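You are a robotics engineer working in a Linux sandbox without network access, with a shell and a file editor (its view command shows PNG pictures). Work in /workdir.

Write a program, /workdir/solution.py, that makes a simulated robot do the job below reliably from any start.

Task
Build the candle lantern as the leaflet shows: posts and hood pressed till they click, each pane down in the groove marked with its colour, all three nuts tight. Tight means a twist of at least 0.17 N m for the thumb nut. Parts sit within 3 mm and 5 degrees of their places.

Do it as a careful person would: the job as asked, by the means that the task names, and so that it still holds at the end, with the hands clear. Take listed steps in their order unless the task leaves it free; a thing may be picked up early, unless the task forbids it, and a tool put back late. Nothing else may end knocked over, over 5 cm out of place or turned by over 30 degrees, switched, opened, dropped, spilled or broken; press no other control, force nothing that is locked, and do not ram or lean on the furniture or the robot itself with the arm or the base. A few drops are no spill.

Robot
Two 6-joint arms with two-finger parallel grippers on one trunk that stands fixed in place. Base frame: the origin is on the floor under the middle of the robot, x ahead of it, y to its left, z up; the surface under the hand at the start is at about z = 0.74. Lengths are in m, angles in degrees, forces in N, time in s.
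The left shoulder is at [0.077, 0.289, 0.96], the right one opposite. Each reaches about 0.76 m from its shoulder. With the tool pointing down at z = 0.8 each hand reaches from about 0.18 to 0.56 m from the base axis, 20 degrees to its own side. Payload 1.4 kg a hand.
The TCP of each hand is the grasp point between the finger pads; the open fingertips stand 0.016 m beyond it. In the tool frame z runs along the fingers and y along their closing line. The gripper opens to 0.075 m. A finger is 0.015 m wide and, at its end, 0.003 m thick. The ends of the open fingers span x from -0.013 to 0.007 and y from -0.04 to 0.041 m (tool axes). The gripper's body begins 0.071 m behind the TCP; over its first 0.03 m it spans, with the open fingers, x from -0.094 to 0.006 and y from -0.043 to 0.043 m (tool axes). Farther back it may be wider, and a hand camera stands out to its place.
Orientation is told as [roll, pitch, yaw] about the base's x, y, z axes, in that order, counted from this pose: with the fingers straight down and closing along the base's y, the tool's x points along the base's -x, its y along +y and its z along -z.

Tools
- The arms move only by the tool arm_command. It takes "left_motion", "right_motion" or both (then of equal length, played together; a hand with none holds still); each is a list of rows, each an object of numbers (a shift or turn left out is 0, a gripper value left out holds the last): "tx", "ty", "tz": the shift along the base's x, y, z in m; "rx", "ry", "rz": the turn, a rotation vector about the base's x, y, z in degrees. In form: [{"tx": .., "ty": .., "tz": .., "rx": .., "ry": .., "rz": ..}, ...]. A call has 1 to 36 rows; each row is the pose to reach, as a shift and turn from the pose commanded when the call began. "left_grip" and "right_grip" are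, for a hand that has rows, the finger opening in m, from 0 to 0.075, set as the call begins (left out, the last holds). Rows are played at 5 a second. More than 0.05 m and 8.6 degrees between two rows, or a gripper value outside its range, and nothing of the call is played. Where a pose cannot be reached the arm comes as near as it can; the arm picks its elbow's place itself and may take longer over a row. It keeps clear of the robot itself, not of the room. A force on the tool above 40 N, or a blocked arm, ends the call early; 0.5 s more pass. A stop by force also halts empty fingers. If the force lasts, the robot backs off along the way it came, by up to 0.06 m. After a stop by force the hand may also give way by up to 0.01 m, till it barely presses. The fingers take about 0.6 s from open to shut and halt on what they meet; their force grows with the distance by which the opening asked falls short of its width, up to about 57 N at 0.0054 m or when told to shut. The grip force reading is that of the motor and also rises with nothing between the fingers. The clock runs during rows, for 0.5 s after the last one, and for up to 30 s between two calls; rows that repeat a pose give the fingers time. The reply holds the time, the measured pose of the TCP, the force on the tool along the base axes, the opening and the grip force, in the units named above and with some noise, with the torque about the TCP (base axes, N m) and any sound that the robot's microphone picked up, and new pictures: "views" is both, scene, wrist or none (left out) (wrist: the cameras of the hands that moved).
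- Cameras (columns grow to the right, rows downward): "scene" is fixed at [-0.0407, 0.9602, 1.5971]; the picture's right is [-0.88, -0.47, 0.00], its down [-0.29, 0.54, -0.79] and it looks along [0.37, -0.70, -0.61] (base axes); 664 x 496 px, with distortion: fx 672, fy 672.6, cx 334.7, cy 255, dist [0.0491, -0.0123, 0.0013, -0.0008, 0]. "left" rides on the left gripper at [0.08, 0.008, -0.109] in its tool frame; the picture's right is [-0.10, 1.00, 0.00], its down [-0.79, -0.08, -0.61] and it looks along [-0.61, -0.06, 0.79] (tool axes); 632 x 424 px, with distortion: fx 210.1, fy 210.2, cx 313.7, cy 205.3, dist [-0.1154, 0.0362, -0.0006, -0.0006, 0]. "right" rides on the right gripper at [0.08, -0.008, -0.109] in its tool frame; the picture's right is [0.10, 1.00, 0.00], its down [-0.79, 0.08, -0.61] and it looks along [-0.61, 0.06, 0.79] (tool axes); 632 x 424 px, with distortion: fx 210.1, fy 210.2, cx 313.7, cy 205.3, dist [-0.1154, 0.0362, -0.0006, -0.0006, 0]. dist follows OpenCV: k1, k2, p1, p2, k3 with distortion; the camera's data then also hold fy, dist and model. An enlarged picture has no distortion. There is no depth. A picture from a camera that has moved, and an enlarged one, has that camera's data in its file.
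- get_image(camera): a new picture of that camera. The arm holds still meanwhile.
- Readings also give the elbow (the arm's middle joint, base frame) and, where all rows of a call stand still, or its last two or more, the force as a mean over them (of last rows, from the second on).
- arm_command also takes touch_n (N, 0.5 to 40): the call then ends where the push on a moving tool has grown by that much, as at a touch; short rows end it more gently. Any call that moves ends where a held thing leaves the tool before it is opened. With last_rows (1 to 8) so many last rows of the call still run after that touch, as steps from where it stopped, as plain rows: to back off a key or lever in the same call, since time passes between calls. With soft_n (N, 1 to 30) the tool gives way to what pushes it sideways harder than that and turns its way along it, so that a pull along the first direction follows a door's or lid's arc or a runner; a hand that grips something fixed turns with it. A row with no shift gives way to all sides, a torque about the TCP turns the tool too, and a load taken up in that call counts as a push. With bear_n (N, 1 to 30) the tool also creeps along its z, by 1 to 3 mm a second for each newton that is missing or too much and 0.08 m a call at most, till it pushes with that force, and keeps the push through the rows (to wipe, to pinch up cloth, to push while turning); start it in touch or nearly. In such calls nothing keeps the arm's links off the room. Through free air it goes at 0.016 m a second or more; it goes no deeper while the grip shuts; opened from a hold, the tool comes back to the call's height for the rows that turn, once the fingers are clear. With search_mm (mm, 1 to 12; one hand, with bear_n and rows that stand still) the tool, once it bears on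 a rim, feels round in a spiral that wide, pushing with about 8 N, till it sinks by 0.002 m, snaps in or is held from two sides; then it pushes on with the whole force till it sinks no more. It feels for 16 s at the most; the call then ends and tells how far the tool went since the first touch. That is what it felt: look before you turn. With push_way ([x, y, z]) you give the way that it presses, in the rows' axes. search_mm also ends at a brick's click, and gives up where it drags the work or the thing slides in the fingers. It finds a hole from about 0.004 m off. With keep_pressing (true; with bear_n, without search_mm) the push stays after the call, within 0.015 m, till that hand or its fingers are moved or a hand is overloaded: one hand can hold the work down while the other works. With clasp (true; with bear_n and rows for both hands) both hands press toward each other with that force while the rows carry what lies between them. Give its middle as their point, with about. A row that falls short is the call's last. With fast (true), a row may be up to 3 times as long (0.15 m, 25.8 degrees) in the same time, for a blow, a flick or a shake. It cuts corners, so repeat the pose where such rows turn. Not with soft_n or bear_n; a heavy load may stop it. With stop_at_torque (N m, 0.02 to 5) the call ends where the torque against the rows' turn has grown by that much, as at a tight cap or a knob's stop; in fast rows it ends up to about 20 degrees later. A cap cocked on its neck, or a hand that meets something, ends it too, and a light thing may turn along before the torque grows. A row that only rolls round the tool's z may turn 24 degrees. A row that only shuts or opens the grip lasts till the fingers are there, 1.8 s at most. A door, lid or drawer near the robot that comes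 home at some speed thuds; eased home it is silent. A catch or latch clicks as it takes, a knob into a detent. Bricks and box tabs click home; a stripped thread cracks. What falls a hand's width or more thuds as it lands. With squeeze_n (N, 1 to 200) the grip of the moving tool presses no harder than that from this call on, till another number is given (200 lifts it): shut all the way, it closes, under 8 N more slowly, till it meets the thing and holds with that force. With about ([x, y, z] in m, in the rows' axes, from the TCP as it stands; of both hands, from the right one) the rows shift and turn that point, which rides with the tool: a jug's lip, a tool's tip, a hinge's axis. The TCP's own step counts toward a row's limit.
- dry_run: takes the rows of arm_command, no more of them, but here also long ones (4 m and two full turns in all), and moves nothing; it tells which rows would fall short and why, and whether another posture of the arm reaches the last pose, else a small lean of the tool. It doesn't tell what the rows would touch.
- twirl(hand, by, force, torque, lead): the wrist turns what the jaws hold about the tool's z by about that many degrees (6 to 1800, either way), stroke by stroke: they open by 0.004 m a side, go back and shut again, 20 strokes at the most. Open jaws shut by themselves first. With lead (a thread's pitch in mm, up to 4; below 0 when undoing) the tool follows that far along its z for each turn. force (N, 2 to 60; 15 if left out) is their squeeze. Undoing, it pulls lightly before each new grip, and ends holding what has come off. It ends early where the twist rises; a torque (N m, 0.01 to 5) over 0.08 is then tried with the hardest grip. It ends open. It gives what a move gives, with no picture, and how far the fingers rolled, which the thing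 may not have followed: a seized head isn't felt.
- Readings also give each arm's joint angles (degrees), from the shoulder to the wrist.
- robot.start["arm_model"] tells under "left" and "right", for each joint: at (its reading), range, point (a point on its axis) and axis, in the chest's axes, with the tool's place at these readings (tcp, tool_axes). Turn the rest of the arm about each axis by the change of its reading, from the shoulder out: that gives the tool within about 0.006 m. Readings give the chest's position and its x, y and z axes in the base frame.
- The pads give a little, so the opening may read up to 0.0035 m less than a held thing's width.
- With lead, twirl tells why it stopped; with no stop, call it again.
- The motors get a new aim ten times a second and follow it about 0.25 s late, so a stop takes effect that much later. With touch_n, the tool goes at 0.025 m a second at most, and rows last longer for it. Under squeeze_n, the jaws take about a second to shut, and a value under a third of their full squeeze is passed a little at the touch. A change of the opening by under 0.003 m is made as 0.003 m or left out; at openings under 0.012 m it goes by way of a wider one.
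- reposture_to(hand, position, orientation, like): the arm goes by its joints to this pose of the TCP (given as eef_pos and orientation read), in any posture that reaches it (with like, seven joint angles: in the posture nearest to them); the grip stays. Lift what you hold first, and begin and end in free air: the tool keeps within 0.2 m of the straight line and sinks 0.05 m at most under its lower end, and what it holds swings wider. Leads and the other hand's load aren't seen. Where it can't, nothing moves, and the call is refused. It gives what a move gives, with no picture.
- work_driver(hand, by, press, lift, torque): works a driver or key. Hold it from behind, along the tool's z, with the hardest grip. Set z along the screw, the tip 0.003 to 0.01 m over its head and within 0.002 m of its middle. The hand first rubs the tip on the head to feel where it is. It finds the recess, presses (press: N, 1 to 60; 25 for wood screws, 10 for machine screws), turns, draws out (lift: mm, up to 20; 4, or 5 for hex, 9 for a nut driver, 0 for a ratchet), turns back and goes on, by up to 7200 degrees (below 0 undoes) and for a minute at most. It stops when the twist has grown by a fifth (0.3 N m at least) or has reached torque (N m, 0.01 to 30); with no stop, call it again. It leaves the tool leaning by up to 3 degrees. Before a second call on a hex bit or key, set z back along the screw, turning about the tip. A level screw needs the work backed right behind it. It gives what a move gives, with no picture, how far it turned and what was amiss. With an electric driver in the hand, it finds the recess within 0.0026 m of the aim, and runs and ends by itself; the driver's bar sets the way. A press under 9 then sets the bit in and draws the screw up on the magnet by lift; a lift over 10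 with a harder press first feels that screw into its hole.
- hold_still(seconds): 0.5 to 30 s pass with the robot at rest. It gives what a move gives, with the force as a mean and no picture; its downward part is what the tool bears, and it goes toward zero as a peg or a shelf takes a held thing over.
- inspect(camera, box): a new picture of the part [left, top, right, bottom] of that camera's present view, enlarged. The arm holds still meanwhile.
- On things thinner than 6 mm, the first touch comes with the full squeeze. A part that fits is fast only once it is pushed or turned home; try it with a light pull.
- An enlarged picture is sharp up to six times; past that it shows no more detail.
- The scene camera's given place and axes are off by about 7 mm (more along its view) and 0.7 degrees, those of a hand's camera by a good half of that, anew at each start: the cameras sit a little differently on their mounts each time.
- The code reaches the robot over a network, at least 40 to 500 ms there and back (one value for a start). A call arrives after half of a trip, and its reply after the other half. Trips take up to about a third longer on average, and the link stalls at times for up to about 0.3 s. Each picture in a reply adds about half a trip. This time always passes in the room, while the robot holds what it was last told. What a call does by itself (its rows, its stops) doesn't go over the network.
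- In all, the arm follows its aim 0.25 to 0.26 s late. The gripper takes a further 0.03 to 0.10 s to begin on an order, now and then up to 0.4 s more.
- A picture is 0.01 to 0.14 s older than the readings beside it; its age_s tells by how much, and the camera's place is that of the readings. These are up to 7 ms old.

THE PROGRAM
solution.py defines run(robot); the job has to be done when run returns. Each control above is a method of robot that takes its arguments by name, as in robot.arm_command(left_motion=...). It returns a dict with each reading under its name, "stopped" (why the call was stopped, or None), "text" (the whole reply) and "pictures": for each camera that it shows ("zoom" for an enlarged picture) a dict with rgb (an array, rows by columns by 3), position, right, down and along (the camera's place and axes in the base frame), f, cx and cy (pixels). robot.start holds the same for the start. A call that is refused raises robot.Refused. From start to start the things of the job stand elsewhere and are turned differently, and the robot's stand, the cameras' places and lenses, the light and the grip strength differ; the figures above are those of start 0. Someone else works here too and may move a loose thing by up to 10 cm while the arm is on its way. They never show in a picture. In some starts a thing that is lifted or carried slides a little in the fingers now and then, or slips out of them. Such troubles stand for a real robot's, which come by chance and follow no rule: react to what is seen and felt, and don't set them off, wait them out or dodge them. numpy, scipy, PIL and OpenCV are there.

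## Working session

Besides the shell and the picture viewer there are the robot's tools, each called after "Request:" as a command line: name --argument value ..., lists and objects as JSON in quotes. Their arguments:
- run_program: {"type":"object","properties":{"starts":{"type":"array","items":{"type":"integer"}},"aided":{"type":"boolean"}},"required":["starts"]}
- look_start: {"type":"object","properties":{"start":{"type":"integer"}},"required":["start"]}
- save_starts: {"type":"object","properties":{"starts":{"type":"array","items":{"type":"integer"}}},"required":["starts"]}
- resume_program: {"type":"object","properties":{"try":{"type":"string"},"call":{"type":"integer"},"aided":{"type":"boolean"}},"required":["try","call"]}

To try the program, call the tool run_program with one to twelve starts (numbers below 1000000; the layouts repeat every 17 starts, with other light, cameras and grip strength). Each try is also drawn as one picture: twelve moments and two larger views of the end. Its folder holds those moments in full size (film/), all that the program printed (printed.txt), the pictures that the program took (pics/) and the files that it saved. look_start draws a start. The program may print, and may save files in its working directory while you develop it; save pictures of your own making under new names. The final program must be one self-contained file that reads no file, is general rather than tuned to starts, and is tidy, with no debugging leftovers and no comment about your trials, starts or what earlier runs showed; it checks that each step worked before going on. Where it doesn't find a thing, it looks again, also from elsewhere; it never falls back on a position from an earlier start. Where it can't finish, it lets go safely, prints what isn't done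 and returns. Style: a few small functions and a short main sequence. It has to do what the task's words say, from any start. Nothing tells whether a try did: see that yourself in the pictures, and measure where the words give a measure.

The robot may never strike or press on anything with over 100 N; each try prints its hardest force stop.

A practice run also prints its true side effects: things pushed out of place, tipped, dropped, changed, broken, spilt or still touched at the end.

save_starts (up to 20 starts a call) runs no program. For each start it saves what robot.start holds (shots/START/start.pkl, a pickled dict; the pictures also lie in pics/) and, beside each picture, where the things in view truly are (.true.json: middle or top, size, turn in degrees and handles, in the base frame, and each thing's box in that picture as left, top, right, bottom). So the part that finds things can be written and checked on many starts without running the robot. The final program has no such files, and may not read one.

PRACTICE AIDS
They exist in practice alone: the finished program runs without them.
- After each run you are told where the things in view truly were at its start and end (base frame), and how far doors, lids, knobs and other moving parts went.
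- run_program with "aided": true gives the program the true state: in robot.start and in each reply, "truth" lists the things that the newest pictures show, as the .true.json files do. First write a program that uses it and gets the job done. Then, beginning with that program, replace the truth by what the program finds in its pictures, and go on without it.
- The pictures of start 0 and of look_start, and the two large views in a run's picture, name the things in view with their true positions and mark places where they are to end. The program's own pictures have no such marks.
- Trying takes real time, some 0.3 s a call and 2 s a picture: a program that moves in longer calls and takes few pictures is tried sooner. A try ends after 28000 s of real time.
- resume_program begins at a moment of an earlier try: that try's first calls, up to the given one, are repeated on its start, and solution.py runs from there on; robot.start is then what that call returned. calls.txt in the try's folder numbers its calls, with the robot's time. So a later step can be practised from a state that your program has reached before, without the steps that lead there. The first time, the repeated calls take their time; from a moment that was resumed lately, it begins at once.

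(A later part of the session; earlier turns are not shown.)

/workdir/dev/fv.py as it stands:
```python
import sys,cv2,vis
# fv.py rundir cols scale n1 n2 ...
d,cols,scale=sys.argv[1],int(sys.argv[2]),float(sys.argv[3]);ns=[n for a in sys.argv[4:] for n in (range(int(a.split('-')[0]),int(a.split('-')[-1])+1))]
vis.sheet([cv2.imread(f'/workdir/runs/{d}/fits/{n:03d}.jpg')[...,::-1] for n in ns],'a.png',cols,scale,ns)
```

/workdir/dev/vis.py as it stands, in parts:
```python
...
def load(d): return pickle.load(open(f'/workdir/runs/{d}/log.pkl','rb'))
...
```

```bash
cd /workdir/runs && awk '/\[c(9[5-9][0-9]|10[0-7][0-9]) /' 019_start8/log.txt | grep -v "TEXT \['stops\|fit#" | cut -c1-190 | head -90
```

```text
[c950 1619s cpu181]     off [ 1.5  1.2 13.3] [0.1 0.  0.1]
[c951 1621s cpu181]     glide left miss [ 0.07  0.15 -0.2   0.18 -0.04  0.06] lead [-1.  -1.   1.  -1.   0.4  1. ] mm [-0.5 -0.5  0. ] w 0.42
[c953 1621s cpu181]     off [0.4 0.8 9.7] [ 0.2  0.1 -0.2]
[c954 1624s cpu181]     glide left miss [ 0.04  0.12  0.17 -0.24  0.08  0.26] lead [-1.  1.  1. -1.  0.  1.] mm [-0.1 -0.6  1.8] w 0.42
[c954 1624s cpu181]     off [ 0.1 -0.6  0.3] [ 0.1 -0.1 -0.4]
[c955 1625s cpu181]     glide left miss [-0.03  0.14  0.24 -0.33  0.07  0.24] lead [-0.4  1.   1.  -1.   1.   1. ] mm [ 0.  -0.4  2.2] w 0.42
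[c955 1625s cpu181]     off [ 0.2 -0.3  0.2] [ 0.1 -0.1 -0.3]
[c956 1626s cpu181]     pressed 5
[c956 1626s cpu181]     off [-0.4 -0.4 -0.2] [ 0.2  0.  -0.3]
[c959 1630s cpu181]     glide left miss [-0.02 -0.02 -0.05 -0.1   0.03  0.01] lead [ 0.4 -1.  -1.   1.  -0.2 -0.3] mm [-1.1 -0.7 -0.9] w 0.00
[c961 1630s cpu182]     off [ 0.2 -0.3  0.6] [-0.1  0.3 -0.4]
[c961 1630s cpu182] SEATED nut [ 0.2 -0.3  0.6] 0.4
[c961 1630s cpu183] STROKE left 10 29
[c961 1630s cpu183] travel right cost 0.00 rows 20 of 1
[c962 1636s cpu183]     glide right miss [-0.04  0.19 -0.13  0.    0.14 -0.22] lead [-1. -1. -1.  1. -1. -1.] mm [-0.3  0.5  0.2] w 0.00
[c962 1636s cpu183] travel left cost 0.00 rows 9 of 1
[c963 1639s cpu183]     glide left miss [ 0.1  -0.32  0.51 -0.24 -0.07  0.18] lead [ 1.  1. -1.  1. -1. -1.] mm [-0.2 -2.  -0. ] w 0.00
[c965 1641s cpu184]     glide left miss [ 0.01  0.16 -0.17  0.   -0.04 -0.04] lead [ 0.9 -1.   1.  -1.  -1.   0.5] mm [-1.1 -1.   0.2] w 0.00
[c966 1645s cpu184]     glide left miss [-0.1  -0.06  0.2   0.22 -0.06  0.53] lead [ 0.3  1.  -1.   1.  -1.   1. ] mm [ 1.3 -0.4  0.7] w 0.00
[c968 1654s cpu184]     turn 29 [-0.03, -0.05, 0.03] [-4.4, 3.0, 0.2] 0.0244 [-0.  -0.  -0.2  0.2  0.3 -0.5]
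[c971 1663s cpu184]     glide left miss [-0.04  0.1   0.31 -0.02  0.14  0.27] lead [ 0.3  0.7 -1.   1.  -1.   1. ] mm [ 0.5 -1.7  2.4] w 0.00
[c973 1672s cpu184]     turn 29 [-0.08, -0.03, 0.05] [-2.8, 2.1, -0.6] 0.0241 [-0.1 -0.   0.2 -0.1  0.  -0.1]
[c976 1681s cpu184]     glide left miss [-0.1  -0.06  0.6   0.35  0.38  0.2 ] lead [ 0.3  0.9 -1.   1.  -1.   1. ] mm [ 3.  -2.8  2.6] w 0.00
[c978 1690s cpu184]     turn 29 [-0.11, 0.01, 0.07] [-3.0, 1.1, 0.3] 0.0241 [-0.1  0.3 -0.2  0.4 -0.1 -0.4]
[c981 1698s cpu184]     glide left miss [-0.05 -0.31  0.63 -0.29  0.06  0.23] lead [ 0.3  1.  -1.   1.  -1.   1. ] mm [ 0.5 -1.2  0.7] w 0.00
[c983 1707s cpu184]     turn 29 [-0.08, -0.04, 0.06] [-4.0, 2.0, 0.6] 0.0241 [-0.  -0.2  0.3 -0.2  0.1 -0.5]
[c986 1717s cpu184]     glide left miss [-0.04  0.3   0.33  0.08  0.03  0.52] lead [ 0.3  0.4 -1.   1.  -1.   1. ] mm [ 1.1 -1.5  4. ] w 0.00
[c988 1725s cpu184]     turn 29 [-0.08, 0.01, 0.08] [-3.9, 2.2, 0.7] 0.0241 [-0.1  0.2  0.4 -0.3  0.1 -0.5]
[c991 1734s cpu184]     glide left miss [-0.06 -0.16  0.25 -0.13  0.2   0.13] lead [ 0.3  1.  -1.   1.  -1.   1. ] mm [-0.3 -1.1  0.2] w 0.00
[c993 1743s cpu184]     turn 29 [-0.07, -0.03, 0.04] [-3.7, 2.4, 0.1] 0.0241 [-0.1 -0.  -0.1  0.1  0.3 -0.2]
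[c996 1753s cpu184]     glide left miss [-0.11  0.3   0.6   0.12  0.12  0.34] lead [ 0.3  0.4 -1.   1.  -1.   1. ] mm [ 2.8 -1.5  5.3] w 0.00
[c998 1762s cpu184]     turn 29 [-0.03, -0.02, 0.04] [-4.2, 1.7, 1.6] 0.0241 [-0.1  0.1  0.4 -0.3  0.1 -0.3]
[c1001 1771s cpu184]     glide left miss [-0.05  0.26  0.59  0.05  0.06  0.37] lead [ 0.3  0.4 -1.   1.  -1.   1. ] mm [ 2.1 -1.9  4.9] w 0.00
[c1003 1780s cpu184]     turn 29 [-0.05, 0.0, 0.08] [-1.7, 0.8, 0.5] 0.0241 [-0.1 -0.1  0.7 -0.4  0.2 -0.4]
[c1006 1789s cpu184]     glide left miss [-0.02 -0.27  0.67 -0.17 -0.01  0.23] lead [ 0.3  1.  -1.   1.  -1.   1. ] mm [ 1.  -1.7  1.1] w 0.00
[c1008 1798s cpu184]     turn 24 [-0.02, -0.04, 0.05] [-2.5, 1.7, -2.7] 0.0241 [-0.2  0.3 -0.3  0.4  0.6 -0.2]
[c1010 1800s cpu184]     turn 1 [-0.09, 0.05, 0.04] [-4.1, 2.6, -0.1] 0.0235 [-0.1  0.   0.   0.2  0.5 -0.1]
[c1011 1801s cpu184]     turn 1 [-0.01, 0.22, 0.03] [-2.5, 1.0, 1.4] 0.0235 [-0.1 -0.2  0.3 -0.   0.4 -0.1]
[c1012 1802s cpu184]     turn 1 [0.06, 0.39, 0.07] [6.2, -2.3, 2.6] 0.0235 [-0.1  0.4 -0.5  0.7  0.4 -0.6]
[c1015 1810s cpu184]     glide left miss [-0.16 -0.39  0.46  0.24  0.28  0.18] lead [ 0.3  1.  -1.   1.  -1.   1. ] mm [ 2.3 -1.  -0.6] w 0.00
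[c1017 1818s cpu184]     turn 24 [-0.05, -0.12, 0.06] [-5.4, 2.4, -4.8] 0.0241 [-0.1 -0.1 -0.1  0.4  0.5 -0.4]
[c1019 1821s cpu184]     turn 1 [0.06, 0.24, 0.11] [4.5, -2.1, -0.2] 0.0235 [-0.1 -0.2  0.1  0.2  0.3 -0.6]
[c1020 1822s cpu184]     turn 1 [0.14, 0.21, 0.13] [5.1, -1.4, -0.2] 0.0235 [-0.2 -0.2  0.1  0.2  0.4 -0.3]
[c1021 1823s cpu184]     turn 1 [0.17, 0.25, 0.1] [4.0, -2.6, -0.2] 0.0235 [-0.1 -0.  -0.2  0.5  0.4 -0.6]
[c1022 1824s cpu184]     turn 1 [0.04, 0.1, 0.1] [-3.6, 1.5, -6.1] 0.0235 [-0.2 -0.1  0.   0.2  0.4 -0.6]
[c1025 1832s cpu184]     glide left miss [-0.06 -0.    0.62 -0.4  -0.01  0.26] lead [ 0.3  0.4 -1.   1.  -1.   1. ] mm [ 0.4 -0.9  3. ] w 0.00
[c1028 1840s cpu185] MISHAP ('nut', None, array([0.465, 0.097, 0.878])) Trouble('stopped in row 20 (left hand): the held thing left the tool; the commanded pose is now the measured one') ['p
[c1031 1843s cpu185]     glide left miss [-0.04  0.57 -1.24  1.05  0.04  0.09] lead [-0.2  1.  -1.   1.   0.3 -0.4] mm [ 0.1 -0.5 -0.6] w 0.00
[c1031 1843s cpu185] travel left cost 0.00 rows 8 of 1
[c1032 1846s cpu185]     glide left miss [-0.35  0.22 -0.47  0.25  0.52  0.22] lead [-1. -1.  1.  1.  1.  1.] mm [ 0.7  2.3 -0.8] w 0.00
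[c1033 1846s cpu186] FOUND base 0.5355677223741631 None [0.0002 0.0015 0.0002]
[c1033 1846s cpu186] travel left cost 0.00 rows 5 of 1
[c1034 1849s cpu186]     glide left miss [-0.12 -0.05 -0.08 -0.01  0.08 -0.14] lead [-1. -1.  1. -1.  1.  1.] mm [ 0.5  1.2 -0.9] w 0.00
[c1035 1849s cpu186] settle [0.4891 0.6043]
[c1035 1849s cpu187] travel left cost 0.00 rows 6 of 1
[c1036 1852s cpu187]     glide left miss [ 0.09 -0.24  0.69 -0.3  -0.03 -0.18] lead [ 1.   1.  -1.   1.   1.   0.6] mm [-0.1 -2.5  1.5] w 0.00
[c1037 1852s cpu187] FOUND nut 0.8130851275855869 base [-0.0001 -0.0014  0.0002]
[c1037 1852s cpu188] STROKE left 10 29
[c1037 1852s cpu188] travel left cost 0.03 rows 6 of 7
[c1038 1856s cpu188]     glide left miss [-0.2  -0.4   0.47 -0.21  0.13  0.15] lead [ 0.7 -1.   1.  -1.  -0.4 -0.9] mm [ 1.   0.6 -1.3] w 0.00
[c1040 1858s cpu189]     glide left miss [-0.1   0.19  0.13  0.    0.1   0.07] lead [-1. -1.  1. -1.  1.  1.] mm [1.3 0.9 1.8] w 0.00
[c1041 1862s cpu189]     glide left miss [-0.08 -0.28  0.32  0.16  0.03  0.21] lead [ 0.3  1.  -1.   1.  -1.   1. ] mm [ 1.5 -0.7 -0.5] w 0.00
[c1043 1871s cpu189]     turn 29 [-0.07, -0.04, 0.1] [-0.5, 0.2, 0.7] 0.0244 [-0.1 -0.3  0.5 -0.1  0.1 -0.8]
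[c1046 1880s cpu189]     glide left miss [-0.06  0.13  0.69 -0.42 -0.04  0.22] lead [ 0.3  0.4 -1.   1.  -1.   1. ] mm [ 0.9 -0.7  4.3] w 0.00
[c1048 1888s cpu189]     turn 29 [-0.08, -0.05, 0.11] [-1.0, 0.8, 0.7] 0.0241 [-0.3 -0.3  0.7 -0.5  0.4 -0.7]
[c1051 1897s cpu189]     glide left miss [-0.06  0.37 -0.03  0.37 -0.06  0.27] lead [ 0.3  0.4 -1.   1.  -1.   1. ] mm [ 1.4 -0.8  2.9] w 0.00
[c1054 1905s cpu189] MISHAP ('nut', None, array([0.465, 0.098, 0.879])) Trouble('stopped in row 19 (left hand): the held thing left the tool; the commanded pose is now the measured one') ['p
[c1057 1908s cpu189]     glide left miss [ 0.04 -0.19 -0.18  0.19  0.01 -0.01] lead [-0.5  1.  -1.   1.   0.4  0.1] mm [-0.3 -0.8 -2.1] w 0.00
[c1057 1908s cpu189] travel left cost 0.00 rows 7 of 1
[c1058 1910s cpu189]     glide left miss [-0.44  0.    0.17  0.04  0.33  0.29] lead [-1. -1.  1.  1.  1.  1.] mm [2.6 2.4 0.6] w 0.00
[c1059 1910s cpu190] FOUND base 0.528911888086777 None [-0.0003  0.0003  0.0003]
[c1059 1910s cpu190] travel left cost 0.00 rows 5 of 1
[c1060 1914s cpu190]     glide left miss [-0.38  0.15 -0.31  0.22  0.17  0.12] lead [-1. -1.  1. -1.  1.  1.] mm [ 1.7  3.  -0.6] w 0.00
[c1061 1914s cpu191] settle [0.4895 0.6011]
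[c1061 1914s cpu191] travel left cost 0.00 rows 6 of 1
[c1062 1916s cpu191]     glide left miss [-0.   -0.02  0.14  0.03  0.09 -0.09] lead [ 1.  1. -1.  1.  1.  1.] mm [-0.3 -1.8  0.7] w 0.00
[c1063 1916s cpu191] FOUND nut 0.7974607066410447 base [ 0.0005 -0.0014 -0.0001]
[c1063 1916s cpu192] STROKE left 10 29
[c1063 1916s cpu192] travel left cost 0.03 rows 6 of 7
[c1064 1920s cpu192]     glide left miss [-0.03 -0.41  0.65 -0.38  0.01  0.08] lead [ 0.1 -1.   1.  -1.   0.1 -0.9] mm [ 0.5 -0.3 -0.6] w 0.00
[c1066 1922s cpu193]     glide left miss [ 0.12 -0.16  0.48 -0.33 -0.1  -0.02] lead [-0.3 -1.   1.  -1.  -0.4  0.3] mm [-0.2 -1.4  0.6] w 0.00
[c1067 1926s cpu193]     glide left miss [-0.03  0.03  0.89 -0.65  0.03  0.35] lead [ 0.3  0.3 -1.   1.  -1.   1. ] mm [ 0.6 -0.7  4.4] w 0.00
[c1070 1934s cpu193] MISHAP ('nut', None, array([0.466, 0.099, 0.879])) Trouble('stopped in row 22 (left hand): the held thing left the tool; the commanded pose is now the measured one') ['p
[c1073 1937s cpu193]     glide left miss [-0.11 -0.28  0.33 -0.08  0.08  0.02] lead [ 0.8  1.  -1.   1.   0.1 -0.2] mm [ 0.7 -0.2 -0.5] w 0.00
[c1073 1937s cpu193] travel left cost 0.00 rows 8 of 1
[c1074 1940s cpu193]     glide left miss [-0.12 -0.2   0.49  0.22  0.18  0.01] lead [-1. -1.  1. -1.  1.  1.] mm [ 3.2 -0.3  0.7] w 0.00
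[c1075 1940s cpu194] FOUND base 0.5390381486350359 None [-0.0006  0.0005 -0.0002]
[c1075 1940s cpu194] travel left cost 0.00 rows 5 of 1
[c1076 1943s cpu194]     glide left miss [-0.1  -0.47  0.88 -0.54  0.26  0.08] lead [-1. -1.  1. -1.  1.  1.] mm [1.9 0.2 0.8] w 0.00
[c1077 1943s cpu194] settle [0.481  0.6007]
```

```bash
cd /workdir/runs && awk '/\[c(99[0-9]|10[0-3][0-9]) /' 019_start1/log.txt | grep -v "TEXT \['stops" | cut -c1-190 | head -60; echo; awk '/\[c(99[0-9]|10[0-2][0-9]) /' 019_start4/log.txt | grep -v "TEXT \['stops" | cut -c1-190 | tail -52
```

```text
[c990 1972s cpu207]     glide right miss [-0.19 -0.25  0.15  0.13  0.14  0.07] lead [ 0.3 -1.  -1.   1.  -0.4 -0.2] mm [ 1.4  1.  -0.6] w 0.00
[c990 1972s cpu207] travel left cost 0.00 rows 17 of 1
[c991 1977s cpu207]     glide left miss [ 0.31  0.1  -0.13 -0.03  0.03  0.06] lead [ 1. -1.  1. -1. -1. -1.] mm [ 0.8 -1.9 -0.2] w 0.00
[c991 1977s cpu207] travel right cost 0.00 rows 12 of 1
[c992 1981s cpu207]     glide right miss [-0.26  0.09  0.33 -0.47  0.08  0.1 ] lead [-1. -1. -1.  1.  1.  1.] mm [0.5 1.8 1.8] w 0.00
[c992 1981s cpu207] CHECKPOINT 992 nut
[c992 1981s cpu207] PLAN nut 0.10589315595051116 10
[c992 1981s cpu207] WAY nut 0.10589315595051116 right 10
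[c992 1981s cpu207] travel right cost 0.00 rows 14 of 1
[c993 1985s cpu207]     glide right miss [-0.15 -0.22  0.34 -0.13  0.19  0.2 ] lead [ 1.  1.  1. -1. -1. -1.] mm [1.1 0.6 0. ] w 0.00
[c994 1985s cpu207]   fit#686 grasp nut right q=0.41 at [ 0.4376 -0.3184  0.7379] d [-0.8  1.8 -2.1] [0.  0.2 0. ]
[c995 1988s cpu207]     glide right miss [ 0.05 -0.16  0.06 -0.19 -0.01 -0.01] lead [ 1.   1.   1.  -1.  -0.  -0.8] mm [-0.9 -1.1 -0.7] w 0.00
[c996 1989s cpu207]     glide right miss [-0.    0.04  0.11 -0.11  0.08  0.04] lead [ 1.   1.   1.  -1.  -0.2 -1. ] mm [ 0.4 -0.9  0.7] w 0.00
[c997 1990s cpu207] grasped nut 0.0233
[c999 1994s cpu207]     glide right miss [ 0.04 -0.12  0.22  0.18 -0.05 -0.02] lead [ 0.5 -1.  -1.   1.  -0.3 -0.3] mm [ 1.8 -0.4 -0.1] w 0.46
[c999 1994s cpu208] travel right cost 0.45 rows 32 of 8
[c1000 2002s cpu208]     glide right miss [ 0.1   0.01  0.21 -0.29 -0.11 -0.16] lead [ 1.  -1.   1.  -1.   0.9  0.6] mm [ 1.3 -1.4  1. ] w 0.43
[c1000 2002s cpu208] travel left cost 0.00 rows 19 of 1
[c1001 2008s cpu208]     glide left miss [ 0.08 -0.29  0.21  0.11 -0.15 -0.17] lead [-1. -1.  1. -1. -1. -1.] mm [ 1.1  0.9 -0.1] w 0.00
[c1003 2008s cpu209]   fit#687 register base right q=0.57 at [0.3938 0.0425 0.7407] d [ 2.1 -0.4  0.7] [ 0.2  0.3 -0.1]
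[c1003 2008s cpu209]   fit#688 register base left q=0.53 at [0.3911 0.0421 0.7399] d [-2.7 -0.4 -0.8] [-0.3 -0.2  0.2]
[c1003 2008s cpu209]   fit#689 measure nut right+left q=0.53 at [0.3266 0.0753 0.9012] d [0.2 0.4 0.3] [ 0.1 -0.  -0. ]
[c1003 2008s cpu209]   fit#690 measure nut right+left q=0.59 at [0.3262 0.0741 0.9027] d [-0.2 -0.8  1.8] [ 0.1  0.  -0. ]
[c1003 2008s cpu209]     off [-0.3  1.7 15.8] [-0.2 -0.1 -0. ]
[c1004 2011s cpu209]     glide right miss [ 0.16  0.08 -0.6   0.36  0.07 -0.07] lead [-1.  1.  1. -1.  1.  1.] mm [ 0.1 -0.9 -1.9] w 0.50
[c1006 2011s cpu209]   fit#691 register base right q=0.57 at [0.3931 0.0426 0.7403] d [-0.7  0.1 -0.4] [-0.   0.   0.1]
[c1006 2011s cpu210]   fit#692 register base left q=0.52 at [0.3912 0.0422 0.7399] d [-1.9 -0.4 -0.4] [-0.3 -0.2  0.1]
[c1006 2011s cpu210]   fit#693 measure nut right+left q=0.49 at [0.3283 0.0742 0.8971] d [0.  0.1 0. ] [ 0. -0. -0.]
[c1006 2011s cpu210]   fit#694 measure nut right+left q=0.55 at [0.3279 0.0731 0.8986] d [-0.3 -1.   1.5] [ 0.4 -0.2 -0. ]
[c1006 2011s cpu210]     off [-0.2 -0.9 12. ] [ 0.   0.1 -0.1]
[c1007 2014s cpu210]     glide right miss [ 0.03  0.01 -0.12  0.13  0.07 -0.08] lead [ 1.  -0.3  1.  -1.   0.3 -0.1] mm [ 1.4 -0.9 -0.5] w 0.49
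[c1009 2014s cpu210]   fit#695 register base right q=0.57 at [0.3932 0.0428 0.7405] d [0.1 0.2 0.2] [ 0.  -0.1 -0. ]
[c1009 2014s cpu210]   fit#696 register base left q=0.52 at [0.3911 0.0422 0.74  ] d [-2.1 -0.6 -0.5] [-0.3 -0.2  0.1]
[c1009 2014s cpu210]   fit#697 measure nut right+left q=0.51 at [0.3287 0.0748 0.8939] d [ 0.   0.1 -0.2] [-0.1  0.  -0. ]
[c1009 2014s cpu210]   fit#698 measure nut right+left q=0.57 at [0.328  0.0731 0.8957] d [-0.6 -1.6  1.6] [-0.7  0.4 -0. ]
[c1009 2014s cpu210]     off [ 0.3 -1.1  8.7] [ 0.   0.  -0.1]
[c1010 2017s cpu210]     glide right miss [ 0.13  0.23 -0.49  0.17  0.02 -0.2 ] lead [ 1.  -1.  -1.   1.  -0.6 -1. ] mm [ 1.4 -2.2 -0.5] w 0.51
[c1012 2017s cpu211]   fit#699 register base right q=0.57 at [0.3941 0.0426 0.7409] d [ 0.9 -0.2  0.4] [ 0. -0. -0.]
[c1012 2017s cpu211]   fit#700 register base left q=0.52 at [0.3912 0.0422 0.7399] d [-2.9 -0.4 -1. ] [-0.3 -0.1  0.2]
[c1012 2017s cpu211]   fit#701 measure nut right+left q=0.51 at [0.3288 0.0736 0.8966] d [ 0. -0. -0.] [-0.  0. -0.]
[c1012 2017s cpu211]   fit#702 measure nut right+left q=0.58 at [0.3282 0.0721 0.8984] d [-0.5 -1.6  1.8] [-0.4  0.2 -0. ]
[c1012 2017s cpu211]     off [-0.9 -0.9 11. ] [ 0.1  0.1 -0.1]
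[c1013 2020s cpu211]     glide right miss [ 0.03  0.22  0.08  0.1   0.11 -0.11] lead [ 1.  -0.6  1.  -1.  -1.  -1. ] mm [ 2.  -0.3  2. ] w 0.50
[c1015 2020s cpu211]   fit#703 register base right q=0.57 at [0.3943 0.042  0.7407] d [ 0.2 -0.6 -0.2] [-0.  0. -0.]
[c1015 2020s cpu211]   fit#704 register base left q=0.52 at [0.3912 0.0422 0.7399] d [-3.1  0.1 -0.8] [-0.3 -0.2  0.2]
[c1015 2020s cpu211]   fit#705 measure nut right+left q=0.51 at [0.3303 0.0751 0.8963] d [-0.  -0.   0.1] [ 0.1 -0.   0. ]
[c1015 2020s cpu212]   fit#706 measure nut right+left q=0.58 at [0.3298 0.0739 0.8979] d [-0.5 -1.3  1.7] [ 0.2 -0.1 -0. ]
[c1015 2020s cpu212]     off [ 1.4 -1.2 11. ] [-0.  -0.5 -0. ]
[c1016 2023s cpu212]     glide right miss [-0.05  0.17 -0.44  0.26  0.07 -0.08] lead [ 1.   1.   1.  -0.3 -1.  -1. ] mm [ 0.2 -0.6 -0.4] w 0.51
[c1018 2023s cpu212]   fit#707 register base right q=0.57 at [0.3934 0.0424 0.7405] d [-0.9  0.4 -0.2] [-0.1 -0.   0.1]
[c1018 2023s cpu212]   fit#708 register base left q=0.52 at [0.3911 0.0422 0.7399] d [-2.3 -0.1 -0.6] [-0.2 -0.1  0.1]
[c1018 2023s cpu212]   fit#709 measure nut right+left q=0.54 at [0.3285 0.0742 0.8929] d [ 0.   0.1 -0.1] [ 0. -0.  0.]
[c1018 2023s cpu212]   fit#710 measure nut right+left q=0.59 at [0.3279 0.0727 0.8946] d [-0.5 -1.4  1.6] [-0.3  0.2 -0. ]
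[c1018 2023s cpu212]     off [-0.2 -1.1  7.9] [ 0. -0. -0.]
[c1019 2026s cpu212]     glide right miss [ 0.17  0.01  0.84 -0.77  0.13  0.04] lead [ 1.   0.1  1.  -1.  -1.  -1. ] mm [ 2.4 -1.5  3.7] w 0.51
[c1019 2026s cpu212]     off [-0.3 -2.9  2.3] [-0.1 -0.  -0.3]
[c1020 2028s cpu212]     glide right miss [-0.03  0.22  0.57 -0.6   0.11  0.04] lead [ 1.   0.2  1.  -1.   0.4 -0.6] mm [ 0.6 -0.6  4.1] w 0.51
[c1020 2028s cpu212]     off [-0.2 -0.9  2.1] [-0.2 -0.1 -0.1]
[c1021 2030s cpu212]     pressed 5
[c1021 2030s cpu212]     off [-0.4 -2.4  1.7] [-0.2 -0.2 -0.3]

[c1004 1864s cpu204]     glide right miss [ 0.04  0.18 -0.03 -0.09 -0.06 -0.07] lead [-1.  -1.   1.  -1.   0.8 -1. ] mm [-0.2 -0.3  1. ] w 0.42
[c1006 1864s cpu204]   fit#712 register base right q=0.56 at [0.4325 0.044  0.7402] d [ 0.5 -0.8 -0. ] [0.1 0.  0.1]
[c1006 1864s cpu204]   fit#713 register base left q=0.56 at [0.4335 0.0448 0.7398] d [ 1.   0.8 -0.4] [-0.4 -0.3 -0.2]
[c1006 1864s cpu204]   fit#714 measure nut right+left q=0.53 at [0.3653 0.0746 0.8947] d [-0. -0. -0.] [-0.1  0.1  0. ]
[c1006 1864s cpu204]   fit#715 measure nut right+left q=0.56 at [0.3631 0.0713 0.8975] d [-2.2 -3.3  2.8] [-1.7  1.3  0. ]
[c1006 1864s cpu204]     off [-0.3  1.   9.6] [0.1 0.1 0. ]
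[c1007 1867s cpu204]     glide right miss [-0.02  0.43 -0.09 -0.34 -0.06  0.04] lead [-1.  -0.2  1.  -1.  -0.2 -0.2] mm [-1.8 -0.4  2.8] w 0.42
[c1007 1867s cpu204]     off [-1.4  1.2  1.3] [ 0.1 -0.   0.1]
[c1008 1868s cpu204]     glide right miss [-0.04  0.44 -0.09 -0.36  0.05  0.05] lead [-1.   1.   0.9 -1.  -0.9  0.2] mm [-1.8 -0.3  3.2] w 0.42
[c1008 1868s cpu204]     off [-1.4  1.2  1.2] [ 0.  -0.   0.1]
[c1009 1870s cpu204]     pressed 5
[c1009 1870s cpu204]     off [-1.8  1.1  1.1] [-0.   0.1  0.1]
[c1012 1874s cpu204]     glide right miss [-0.   -0.17 -0.37  0.44  0.1   0.  ] lead [-0.2  1.  -1.   1.  -0.4  0.2] mm [ 0.6  0.  -2.7] w 0.00
[c1014 1874s cpu205]   fit#716 register base right q=0.56 at [0.4327 0.0441 0.7403] d [0.1 0.1 0.1] [-0.1 -0.  -0.1]
[c1014 1874s cpu205]   fit#717 register base left q=0.56 at [0.434  0.0453 0.7399] d [ 1.3  1.2 -0.4] [-0.3 -0.3 -0. ]
[c1014 1874s cpu205]   fit#718 measure nut right+left q=0.20 at [0.365  0.0718 0.8868] d [ 0.3 -1.6  0.5] [0.1 0.  0. ]
[c1014 1874s cpu205]   fit#719 measure nut right+left q=0.29 at [0.3669 0.0715 0.8741] d [  2.2  -1.9 -12.2] [ 2.1 -1.5 -0. ]
[c1014 1874s cpu205] MISHAP ('nut', None, array([0.365, 0.073, 0.886])) Trouble('the nut is not where it should be') ['persist', 'install', 'bring', 'insert', 'measure'] [('left', 0.075), ('
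[c1016 1878s cpu205]     glide left miss [-0.15 -0.11  0.07  0.14 -0.04 -0.01] lead [ 0.8  1.  -1.   1.  -0.4 -0.2] mm [1.2 0.4 0.5] w 0.00
[c1017 1880s cpu205]     glide right miss [-0.03  0.4  -1.    0.4   0.13  0.04] lead [-0.3  1.  -1.   1.  -0.3  0.7] mm [-0.8 -1.1 -1. ] w 0.00
[c1017 1880s cpu205] travel right cost 0.00 rows 22 of 1
[c1018 1885s cpu205]     glide right miss [-0.11 -0.07  0.41 -0.34  0.35 -0.15] lead [-1. -1.  1.  1. -1.  1.] mm [ 0.2 -0.1  1.3] w 0.00
[c1018 1885s cpu205] travel left cost 0.00 rows 12 of 1
[c1019 1889s cpu205]     glide left miss [ 0.38  0.67 -1.38  0.7  -0.09 -0.23] lead [-1.   1.  -1.   1.   1.   0.7] mm [-3.5 -1.5 -1.3] w 0.00
[c1020 1889s cpu207]   fit#720 candidates base left q=0.63 at [0.4327 0.0457 0.7403] d [ 0.7 -2.3  0.3] [0.1 0.  0.3]
[c1020 1889s cpu207]   fit#721 candidates base left q=0.19 at [ 0.4181 -0.0284  0.7425] d [2.1 3.6 2.5] [-0.2 -0.6  6.8]
[c1020 1889s cpu207]   fit#722 candidates base left q=0.11 at [ 0.5166 -0.0007  0.7395] d [ 4.6 -0.7 -0.5] [ 0.3 -0.2  2.4]
[c1020 1889s cpu208]   fit#723 candidates base left q=0.13 at [0.4227 0.1127 0.7414] d [-1.3  0.7  1.4] [ 0.  -0.6  5.5]
[c1020 1889s cpu208] FOUND base 0.6325060967301323 None [ 0.      0.0016 -0.    ]
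[c1020 1889s cpu208] travel left cost 0.00 rows 6 of 1
[c1021 1894s cpu208]     glide left miss [-0.24 -0.03 -0.4   0.48 -0.06  0.23] lead [-1.  -1.   1.  -1.   0.1 -1. ] mm [ 1.9  1.8 -2.1] w 0.00
[c1022 1894s cpu208]   fit#724 find_again nut left q=0.00 at [0.4932 0.0883 0.8843] d [0. 0. 0.] [0. 0. 0.]
[c1022 1894s cpu208]   fit#725 find_again nut left q=0.32 at [0.3571 0.0709 0.8829] d [-8.4 -5.9 -1.4] [ 0.1 -0.5 -0. ]
[c1022 1894s cpu208]   fit#726 find_again nut left q=0.33 at [0.3566 0.0713 0.884 ] d [-8.2 -2.1 -2.3] [ 0.  -0.6 -0. ]
[c1022 1894s cpu208]   fit#727 candidates nut left q=0.13 at [ 0.3741 -0.0149  0.7387] d [-1.9 13.1 -1.3] [-0. -0. -0.]
[c1022 1894s cpu208]   fit#728 candidates nut left q=0.20 at [0.3869 0.1891 0.7404] d [ 10.9 -18.9   0.4] [ 0. -0.  0.]
[c1022 1894s cpu208]   fit#729 candidates nut left q=0.00 at [ 0.392 -0.04   0.74 ] d [0. 0. 0.] [0. 0. 0.]
[c1022 1894s cpu208] travel left cost 0.00 rows 17 of 1
[c1023 1899s cpu208]     glide left miss [-0.41 -0.1   0.17 -0.29 -0.26  0.37] lead [ 1. -1.  1.  1.  1. -1.] mm [-2.7  2.4  0.3] w 0.00
[c1026 1899s cpu209]   fit#730 find_again nut left+scene+scene+scene q=0.16 at [0.4955 0.0803 0.8815] d [ 2.3 -8.  -2.8] [-0.   0.1 -0. ]
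[c1026 1899s cpu209]   fit#731 find_again nut left+scene+scene+scene q=0.54 at [0.3601 0.0679 0.877 ] d [-5.5 -8.9 -7.3] [ 0.5 -0.6 -0. ]
[c1026 1899s cpu209]   fit#732 find_again nut left+scene+scene+scene q=0.53 at [0.3601 0.0679 0.8773] d [-4.7 -5.5 -9. ] [ 0.5 -0.7 -0. ]
[c1026 1899s cpu209]   fit#733 candidates nut left+scene+scene+scene q=0.31 at [0.3645 0.1754 0.7374] d [ -3.5 -12.6  -2.6] [ 0.  -0.  -0.1]
[c1026 1899s cpu209]   fit#734 candidates nut left+scene+scene+scene q=0.31 at [0.3642 0.1732 0.7392] d [ 8.2  5.2 -0.8] [ 0. -0.  0.]
[c1026 1899s cpu209]   fit#735 candidates nut left+scene+scene+scene q=0.00 at [ 0.44 -0.14  0.74] d [0. 0. 0.] [0. 0. 0.]
[c1026 1899s cpu209] FOUND nut 0.5420319946540308 base [-0.0047 -0.0055 -0.0093]
[c1026 1899s cpu209] PLAN nut 0.10338508295575438 10
[c1026 1899s cpu209] WAY nut 0.10338508295575438 left 10
[c1026 1899s cpu210] travel left cost 0.00 rows 18 of 1
[c1027 1906s cpu210]     glide left miss [ 0.14  0.22 -0.67  0.4   0.25 -0.02] lead [-1.  1. -1. -1.  1.  1.] mm [-1.7 -0.3 -1.4] w 0.00
[c1028 1906s cpu210]   fit#736 grasp nut left q=0.21 at [0.3657 0.0674 0.8765] d [ 5.7 -0.5 -0.5] [ 0.2 -0.3  0. ]
[c1028 1906s cpu210] MISHAP ('nut', None, array([0.36 , 0.068, 0.877])) Trouble('the nut is not where it was') ['persist', 'install', 'bring', 'insert', 'take', 'grasp'] [('left', 0.045), ('
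```

```bash
cd /workdir/dev && python3 fv.py 019_start4 1 1.0 714 719 && cp ../tmp/a.png ../tmp/b.png && python3 fv.py 019_start1 1 1.0 709 713; awk '/\[c(102[2-9]|10[3-4][0-9]) /' ../runs/019_start1/log.txt | grep -v "TEXT \['stops\|glide\|candid\|travel" | cut -c1-190 | head -30
```

```text
[c1026 2034s cpu212]   fit#711 register base right q=0.57 at [0.394  0.0421 0.7402] d [ 0.6 -0.3 -0.3] [ 0.  -0.1 -0.2]
[c1026 2034s cpu213]   fit#712 register base left q=0.52 at [0.3917 0.0425 0.7396] d [-2.3  0.4 -0.6] [-0.2 -0.1  0.3]
[c1026 2034s cpu213]   fit#713 measure nut right+left q=0.22 at [0.3323 0.0725 0.8869] d [ 2.6 -1.  -0.6] [ 0.1  0.2 -0. ]
[c1026 2034s cpu213]   fit#714 measure nut right+left q=0.25 at [0.3329 0.0689 0.8897] d [ 3.1 -4.6  2.3] [-1.7 -0.1 -0. ]
[c1026 2034s cpu213] MISHAP ('nut', None, array([0.33 , 0.073, 0.887])) Trouble('the nut is not where it should be') ['persist', 'install', 'bring', 'insert', 'measure'] [('left', 0.075), ('
[c1032 2049s cpu215] FOUND base 0.5695953602325362 None [-0.0018  0.001   0.0007]
[c1034 2054s cpu215]   fit#718 find_again nut left q=0.00 at [0.4537 0.0843 0.8843] d [0. 0. 0.] [0. 0. 0.]
[c1034 2054s cpu215]   fit#719 find_again nut left q=0.37 at [0.3303 0.0705 0.8871] d [ 4.5 -5.2  2.8] [ 0.  -0.2  0. ]
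[c1034 2054s cpu215]   fit#720 find_again nut left q=0.38 at [0.3298 0.0711 0.8883] d [ 0.1 -2.3  0.8] [ 0.1 -0.3  0. ]
[c1038 2059s cpu216]   fit#726 find_again nut left+scene+scene+scene q=0.00 at [0.4537 0.0843 0.8843] d [0. 0. 0.] [0. 0. 0.]
[c1038 2059s cpu216]   fit#727 find_again nut left+scene+scene+scene q=0.37 at [0.3303 0.0705 0.8871] d [ 4.5 -5.2  2.8] [ 0.  -0.2  0. ]
[c1038 2059s cpu216]   fit#728 find_again nut left+scene+scene+scene q=0.38 at [0.3298 0.0711 0.8883] d [ 0.1 -2.3  0.8] [ 0.1 -0.3  0. ]
[c1046 2076s cpu217]   fit#734 find_again nut left+scene+scene+scene+left+right+left+right q=0.20 at [0.4494 0.0889 0.8778] d [-4.3  4.6 -6.5] [-0.2 -0.   0. ]
[c1046 2076s cpu217]   fit#735 find_again nut left+scene+scene+scene+left+right+left+right q=0.37 at [0.3303 0.0705 0.8871] d [ 4.5 -5.2  2.8] [ 0.  -0.2  0. ]
[c1046 2076s cpu217]   fit#736 find_again nut left+scene+scene+scene+left+right+left+right q=0.38 at [0.3298 0.0711 0.8883] d [ 0.1 -2.3  0.8] [ 0.1 -0.3  0. ]
[c1046 2076s cpu219] FOUND nut 0.6735753908801903 None [ 0.0644 -0.5112 -0.1465]
[c1046 2076s cpu219] PLAN nut 0.11016433206561117 10
[c1046 2076s cpu219] WAY nut 0.11016433206561117 right 10
[c1049 2086s cpu219]   fit#742 grasp nut right q=0.38 at [ 0.3955 -0.4374  0.7395] d [ 1.3  0.3 -0.5] [ 0.  0. -0.]
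```

View /workdir/tmp/b.png

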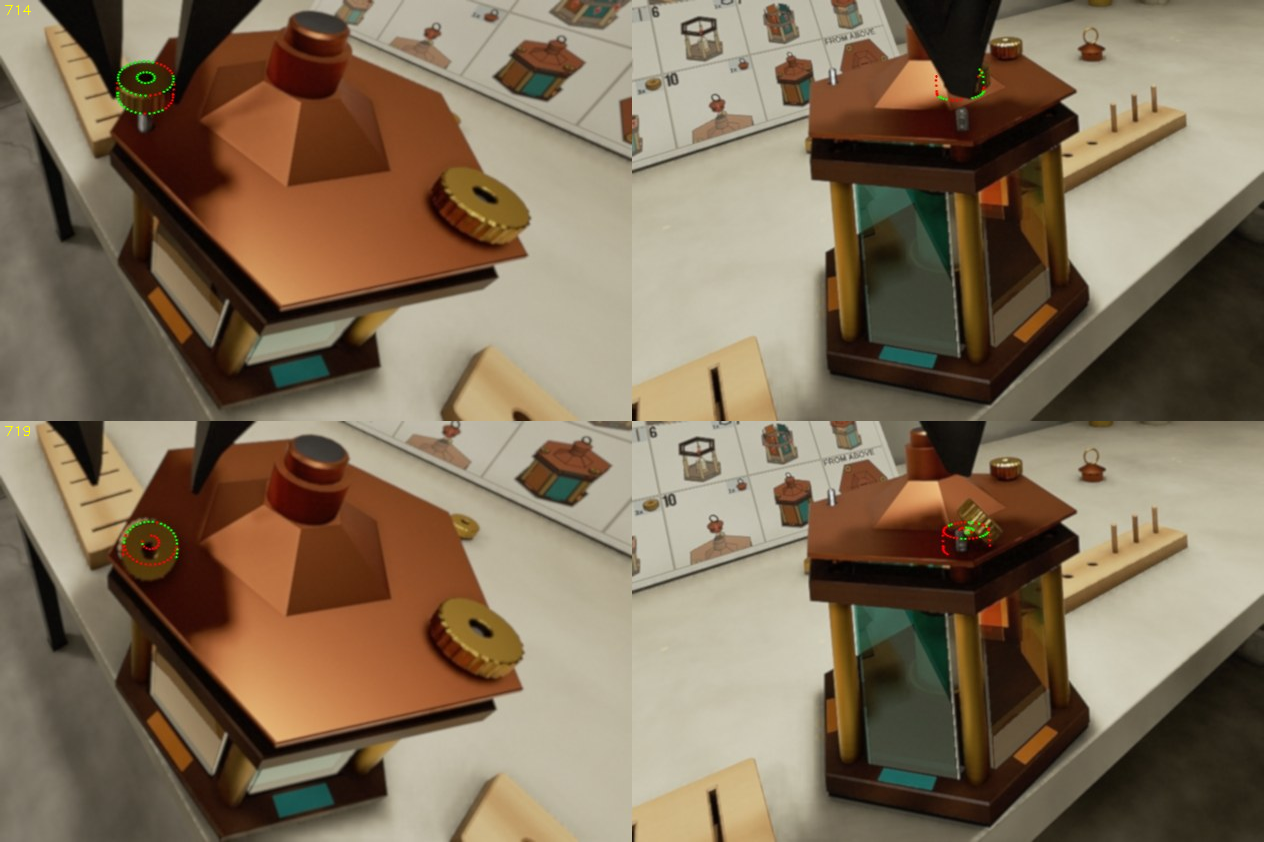

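View /workdir/tmp/a.png

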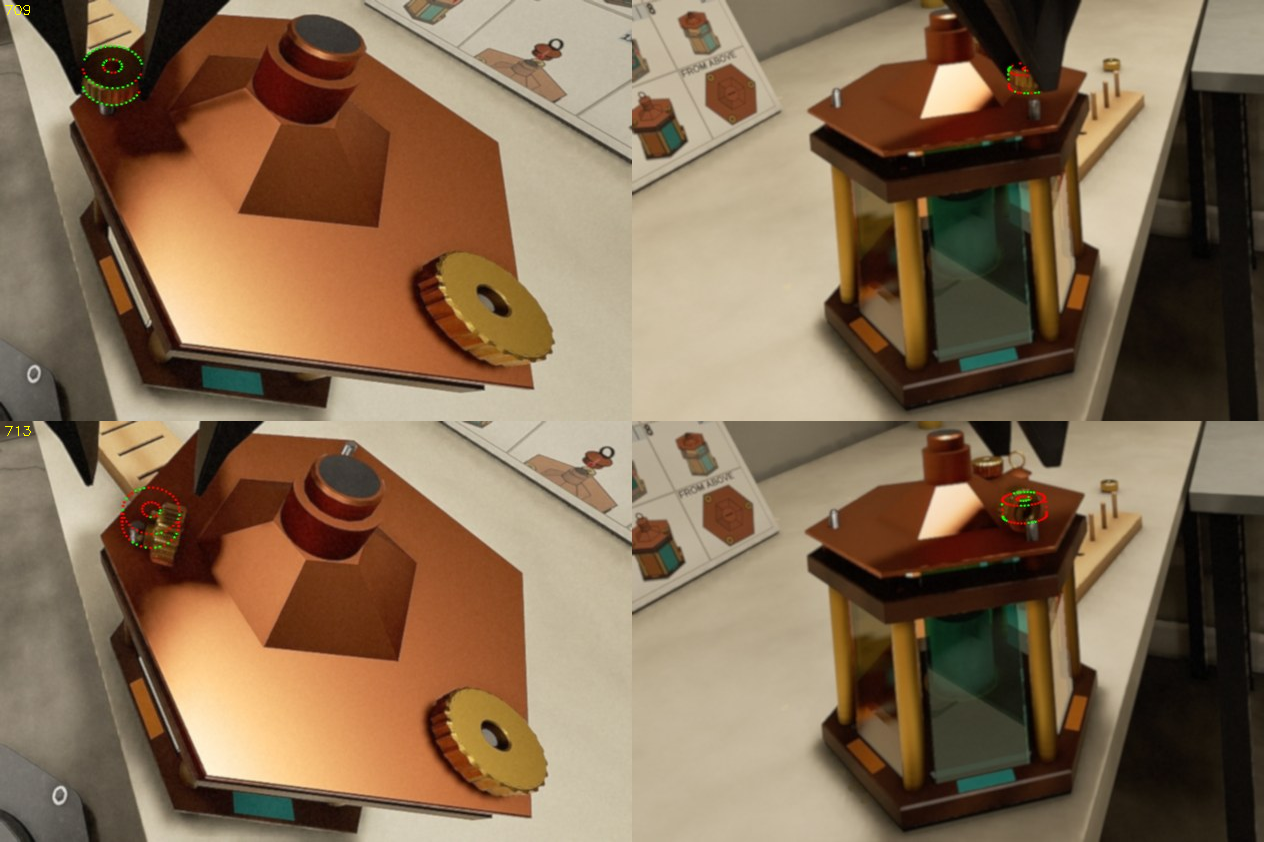

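```bash
cd /workdir/runs && for k in nut hood cup candle roof frame base; do echo "== $k"; grep -h " grasp $k " 019_start*/log.txt | sed 's/.*grasp [a-z]* //' | tr -d '[]' | awk '{printf "%s%s z%+.1f | ", substr($1,1,1), substr($2,3), ($6-0.74)*1000} END {print ""}'; done; python3 - <<'E'
import json
for t in json.load(open('/workdir/shots/0/pics/000_scene.true.json'))['things']:
    if 'nut' in t['name']: print(t)
E
cd ../dev; grep " grasp nut" ../runs/019_start{6,12,4,8}/log.txt | cut -c1-150
```

```text
== nut
r0.34 z-1.2 | l0.41 z-1.3 | r0.41 z-2.1 | l0.37 z-1.5 | r0.00 z+0.5 | r0.48 z-2.3 | r0.48 z-3.2 | r0.41 z-1.9 | r0.45 z-0.8 | r0.63 z-2.0 | r0.01 z+0.8 | r0.48 z-1.4 | r0.41 z-2.1 | r0.38 z-0.5 | l0.40 z-1.4 | l0.45 z-1.2 | r0.67 z-2.0 | l0.48 z-2.0 | l0.47 z-1.9 | r0.48 z-2.2 | l0.37 z-1.6 | l0.63 z-2.6 | l0.15 z-1.6 | l0.38 z-1.6 | r0.43 z-1.9 | r0.47 z-1.5 | r0.55 z-2.6 | r0.36 z-1.6 | l0.31 z-1.4 | r0.36 z-2.5 | r0.40 z-2.0 | r0.35 z-1.2 | l0.48 z-1.2 | l0.46 z-0.8 | l0.47 z-0.9 | l0.48 z-1.3 | l0.46 z-1.1 | r0.48 z-2.4 | l0.21 z+136.5 | l0.17 z+136.7 | l0.19 z+134.5 | l0.21 z+136.8 | l0.50 z-2.2 | l0.57 z-2.1 | r0.30 z-1.4 | r0.30 z-1.4 | l0.43 z-0.6 | l0.60 z-2.4 | l0.46 z-1.2 | l0.46 z-2.6 | l0.57 z-2.5 | r0.34 z-1.7 | l0.65 z-2.6 | l0.51 z-2.0 | l0.49 z-1.3 | r0.37 z-1.8 | r0.32 z-0.7 | 
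== hood
r0.63 z-1.9 | r0.70 z-1.2 | r0.64 z-0.5 | r0.76 z-0.8 | r0.57 z-0.8 | r0.65 z-1.3 | r0.55 z-1.2 | r0.53 z-0.9 | r0.48 z-1.1 | r0.56 z-0.7 | r0.58 z-0.7 | 
== cup
r0.50 z-0.8 | r0.65 z+0.1 | r0.59 z+0.4 | r0.62 z-0.1 | r0.50 z+1.1 | r0.64 z-0.3 | r0.61 z+0.6 | r0.50 z-0.6 | r0.52 z+0.4 | r0.47 z-0.1 | r0.60 z+0.6 | r0.59 z+0.7 | r0.55 z+0.1 | r0.49 z-0.3 | 
== candle
l0.58 z+0.3 | l0.54 z+1.1 | l0.68 z+0.3 | l0.56 z+2.0 | l0.03 z-1.0 | l0.76 z-0.2 | l0.59 z-0.1 | l0.66 z-0.6 | l0.75 z+0.0 | l0.59 z+0.3 | l0.59 z+0.8 | l0.63 z-0.3 | l0.65 z+0.1 | l0.59 z-0.4 | l0.65 z+0.8 | 
== roof
r0.63 z-1.3 | r0.64 z-0.2 | r0.65 z-0.5 | r0.65 z-0.7 | r0.62 z-0.9 | r0.61 z+0.0 | r0.65 z-0.3 | 
== frame
l0.69 z+0.3 | l0.65 z-0.4 | l0.66 z-0.4 | l0.69 z+0.0 | l0.72 z-0.4 | l0.69 z-0.4 | l0.66 z-2.2 | l0.71 z+0.1 | l0.63 z+0.2 | l0.73 z-0.7 | 
== base
l0.69 z+0.3 | l0.65 z-0.4 | l0.70 z+0.2 | l0.69 z-0.3 | l0.70 z-1.1 | l0.71 z+0.0 | l0.70 z+0.1 | l0.68 z-0.2 | l0.64 z+0.2 | r0.68 z-0.7 | l0.71 z+0.1 | 
{'name': 'thumb nut', 'centre': [0.373, 0.009, 0.747], 'size': [0.025, 0.025, 0.014], 'yaw': -65.0, 'tilt': 0, 'foot_top_z': [0.74, 0.754], 'box': [365, 266, 378, 277]}
../runs/019_start6/log.txt:[c95 203s cpu38]   fit#69 grasp nut left q=0.50 at [0.38   0.0625 0.7378] d [ 0.3 -1.3 -2.2] [0.2 0.1 0. ]
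../runs/019_start6/log.txt:[c110 236s cpu42]   fit#72 grasp nut left q=0.57 at [ 0.4611 -0.0311  0.7379] d [ 0.6 -2.3 -2.1] [0.1 0.1 0. ]
../runs/019_start6/log.txt:[c675 1141s cpu144]   fit#446 grasp nut right q=0.30 at [ 0.4018 -0.1585  0.7386] d [ 2.1  1.8 -1.4] [-0.1  0.1 -0. ]
../runs/019_start6/log.txt:[c700 1193s cpu151]   fit#466 grasp nut right q=0.30 at [ 0.4019 -0.1582  0.7386] d [ 1.1 -0.  -1.4] [-0.1  0.1 -0. ]
../runs/019_start6/log.txt:[c803 1449s cpu159]   fit#487 grasp nut left q=0.43 at [0.7163 0.1478 0.7394] d [ 1.  -2.8 -0.6] [0.  0.1 0. ]
../runs/019_start6/log.txt:[c821 1480s cpu161]   fit#490 grasp nut left q=0.60 at [ 0.4036 -0.1633  0.7376] d [ 2.  -1.5 -2.4] [0.1 0.1 0. ]
../runs/019_start6/log.txt:[c942 1762s cpu168]   fit#511 grasp nut left q=0.46 at [0.3967 0.4399 0.7388] d [-0.7  0.6 -1.2] [-0.1  0.1 -0. ]
../runs/019_start12/log.txt:[c99 217s cpu45]   fit#80 grasp nut right q=0.48 at [ 0.364  -0.0116  0.7378] d [ 2.7 -1.2 -2.2] [-0.1  0.1 -0. ]
../runs/019_start12/log.txt:[c115 250s cpu48]   fit#83 grasp nut left q=0.37 at [0.3354 0.1189 0.7384] d [ 1.5 -4.1 -1.6] [0.1 0.1 0. ]
../runs/019_start12/log.txt:[c899 1335s cpu193]   fit#681 grasp nut left q=0.63 at [0.4344 0.1777 0.7374] d [-3.9 -1.  -2.6] [ 0.  0. -0.]
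../runs/019_start12/log.txt:[c1001 1592s cpu202]   fit#702 grasp nut left q=0.15 at [0.5714 0.2146 0.7384] d [-12.4   1.6  -1.6] [0.1 0.1 0. ]
../runs/019_start12/log.txt:[c1011 1610s cpu204]   fit#708 grasp nut left q=0.38 at [0.5904 0.2101 0.7384] d [-9.6  2.3 -1.6] [-0.   0.1 -0. ]
../runs/019_start12/log.txt:[c1119 1871s cpu211]   fit#729 grasp nut right q=0.43 at [ 0.4175 -0.3799  0.7381] d [-1.5 -0.  -1.9] [0.1 0.1 0. ]
../runs/019_start4/log.txt:[c95 225s cpu38]   fit#68 grasp nut right q=0.40 at [ 0.397  -0.0379  0.738 ] d [-0. -2. -2.] [-0.1  0.   0. ]
../runs/019_start4/log.txt:[c839 1450s cpu174]   fit#636 grasp nut right q=0.35 at [ 0.4047 -0.1452  0.7388] d [ 0.3 -0.9 -1.2] [-0.   0.1  0. ]
../runs/019_start4/log.txt:[c952 1741s cpu184]   fit#669 grasp nut left q=0.48 at [0.7079 0.0123 0.7388] d [ 1.7 -1.  -1.2] [0.1 0.2 0. ]
../runs/019_start4/log.txt:[c960 1760s cpu188]   fit#678 grasp nut left q=0.46 at [0.7077 0.0124 0.7392] d [ 1.8 -0.6 -0.8] [0.1 0.2 0. ]
../runs/019_start4/log.txt:[c970 1784s cpu192]   fit#686 grasp nut left q=0.47 at [0.7078 0.0133 0.7391] d [ 0.9 -0.3 -0.9] [0.1 0.2 0. ]
../runs/019_start4/log.txt:[c978 1803s cpu196]   fit#693 grasp nut left q=0.48 at [0.7091 0.012  0.7387] d [ 3.  -2.2 -1.3] [0.1 0.2 0. ]
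../runs/019_start4/log.txt:[c986 1822s cpu200]   fit#702 grasp nut left q=0.46 at [0.7076 0.0129 0.7389] d [ 1.5 -0.2 -1.1] [0.1 0.2 0. ]
../runs/019_start4/log.txt:[c991 1836s cpu201]   fit#703 grasp nut right q=0.48 at [ 0.4165 -0.3793  0.7376] d [ 0.1 -0.6 -2.4] [ 0.1  0.2 -0. ]
../runs/019_start4/log.txt:[c1028 1906s cpu210]   fit#736 grasp nut left q=0.21 at [0.3657 0.0674 0.8765] d [ 5.7 -0.5 -0.5] [ 0.2 -0.3  0. ]
../runs/019_start4/log.txt:[c1040 1929s cpu213]   fit#750 grasp nut left q=0.17 at [0.3604 0.0673 0.8767] d [ 0.3 -0.7 -0.1] [ 0.8 -0.5  0. ]
../runs/019_start4/log.txt:[c1052 1952s cpu217]   fit#763 grasp nut left q=0.19 at [0.3611 0.0665 0.8745] d [ 0.8 -2.9 -0.4] [ 0.2 -0.7 -0. ]
../runs/019_start4/log.txt:[c1064 1975s cpu221]   fit#776 grasp nut left q=0.21 at [0.3658 0.068  0.8768] d [ 5.8  0.1 -0.1] [ 0.1 -0.6 -0. ]
../runs/019_start8/log.txt:[c95 208s cpu43]   fit#70 grasp nut left q=0.46 at [0.4168 0.0848 0.7374] d [ 2.  -1.2 -2.6] [0.1 0.2 0. ]
../runs/019_start8/log.txt:[c112 242s cpu47]   fit#73 grasp nut left q=0.57 at [ 0.4075 -0.0521  0.7375] d [ 2.2 -1.4 -2.5] [0.2 0.2 0. ]
../runs/019_start8/log.txt:[c817 1333s cpu168]   fit#520 grasp nut right q=0.34 at [ 0.387  -0.157   0.7383] d [ 3.3  1.7 -1.7] [-0.   0.1 -0. ]
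../runs/019_start8/log.txt:[c919 1585s cpu175]   fit#541 grasp nut left q=0.65 at [0.3753 0.1964 0.7374] d [-2.5 -4.1 -2.6] [0.2 0.2 0. ]
../runs/019_start8/log.txt:[c1108 2004s cpu201]   fit#617 grasp nut left q=0.51 at [0.3782 0.458  0.738 ] d [-0.2 -0.6 -2. ] [-0.1  0.2  0. ]
../runs/019_start8/log.txt:[c1124 2032s cpu204]   fit#624 grasp nut left q=0.49 at [0.431  0.4782 0.7387] d [ 1.2  0.6 -1.3] [-0.1  0.2 -0. ]
```

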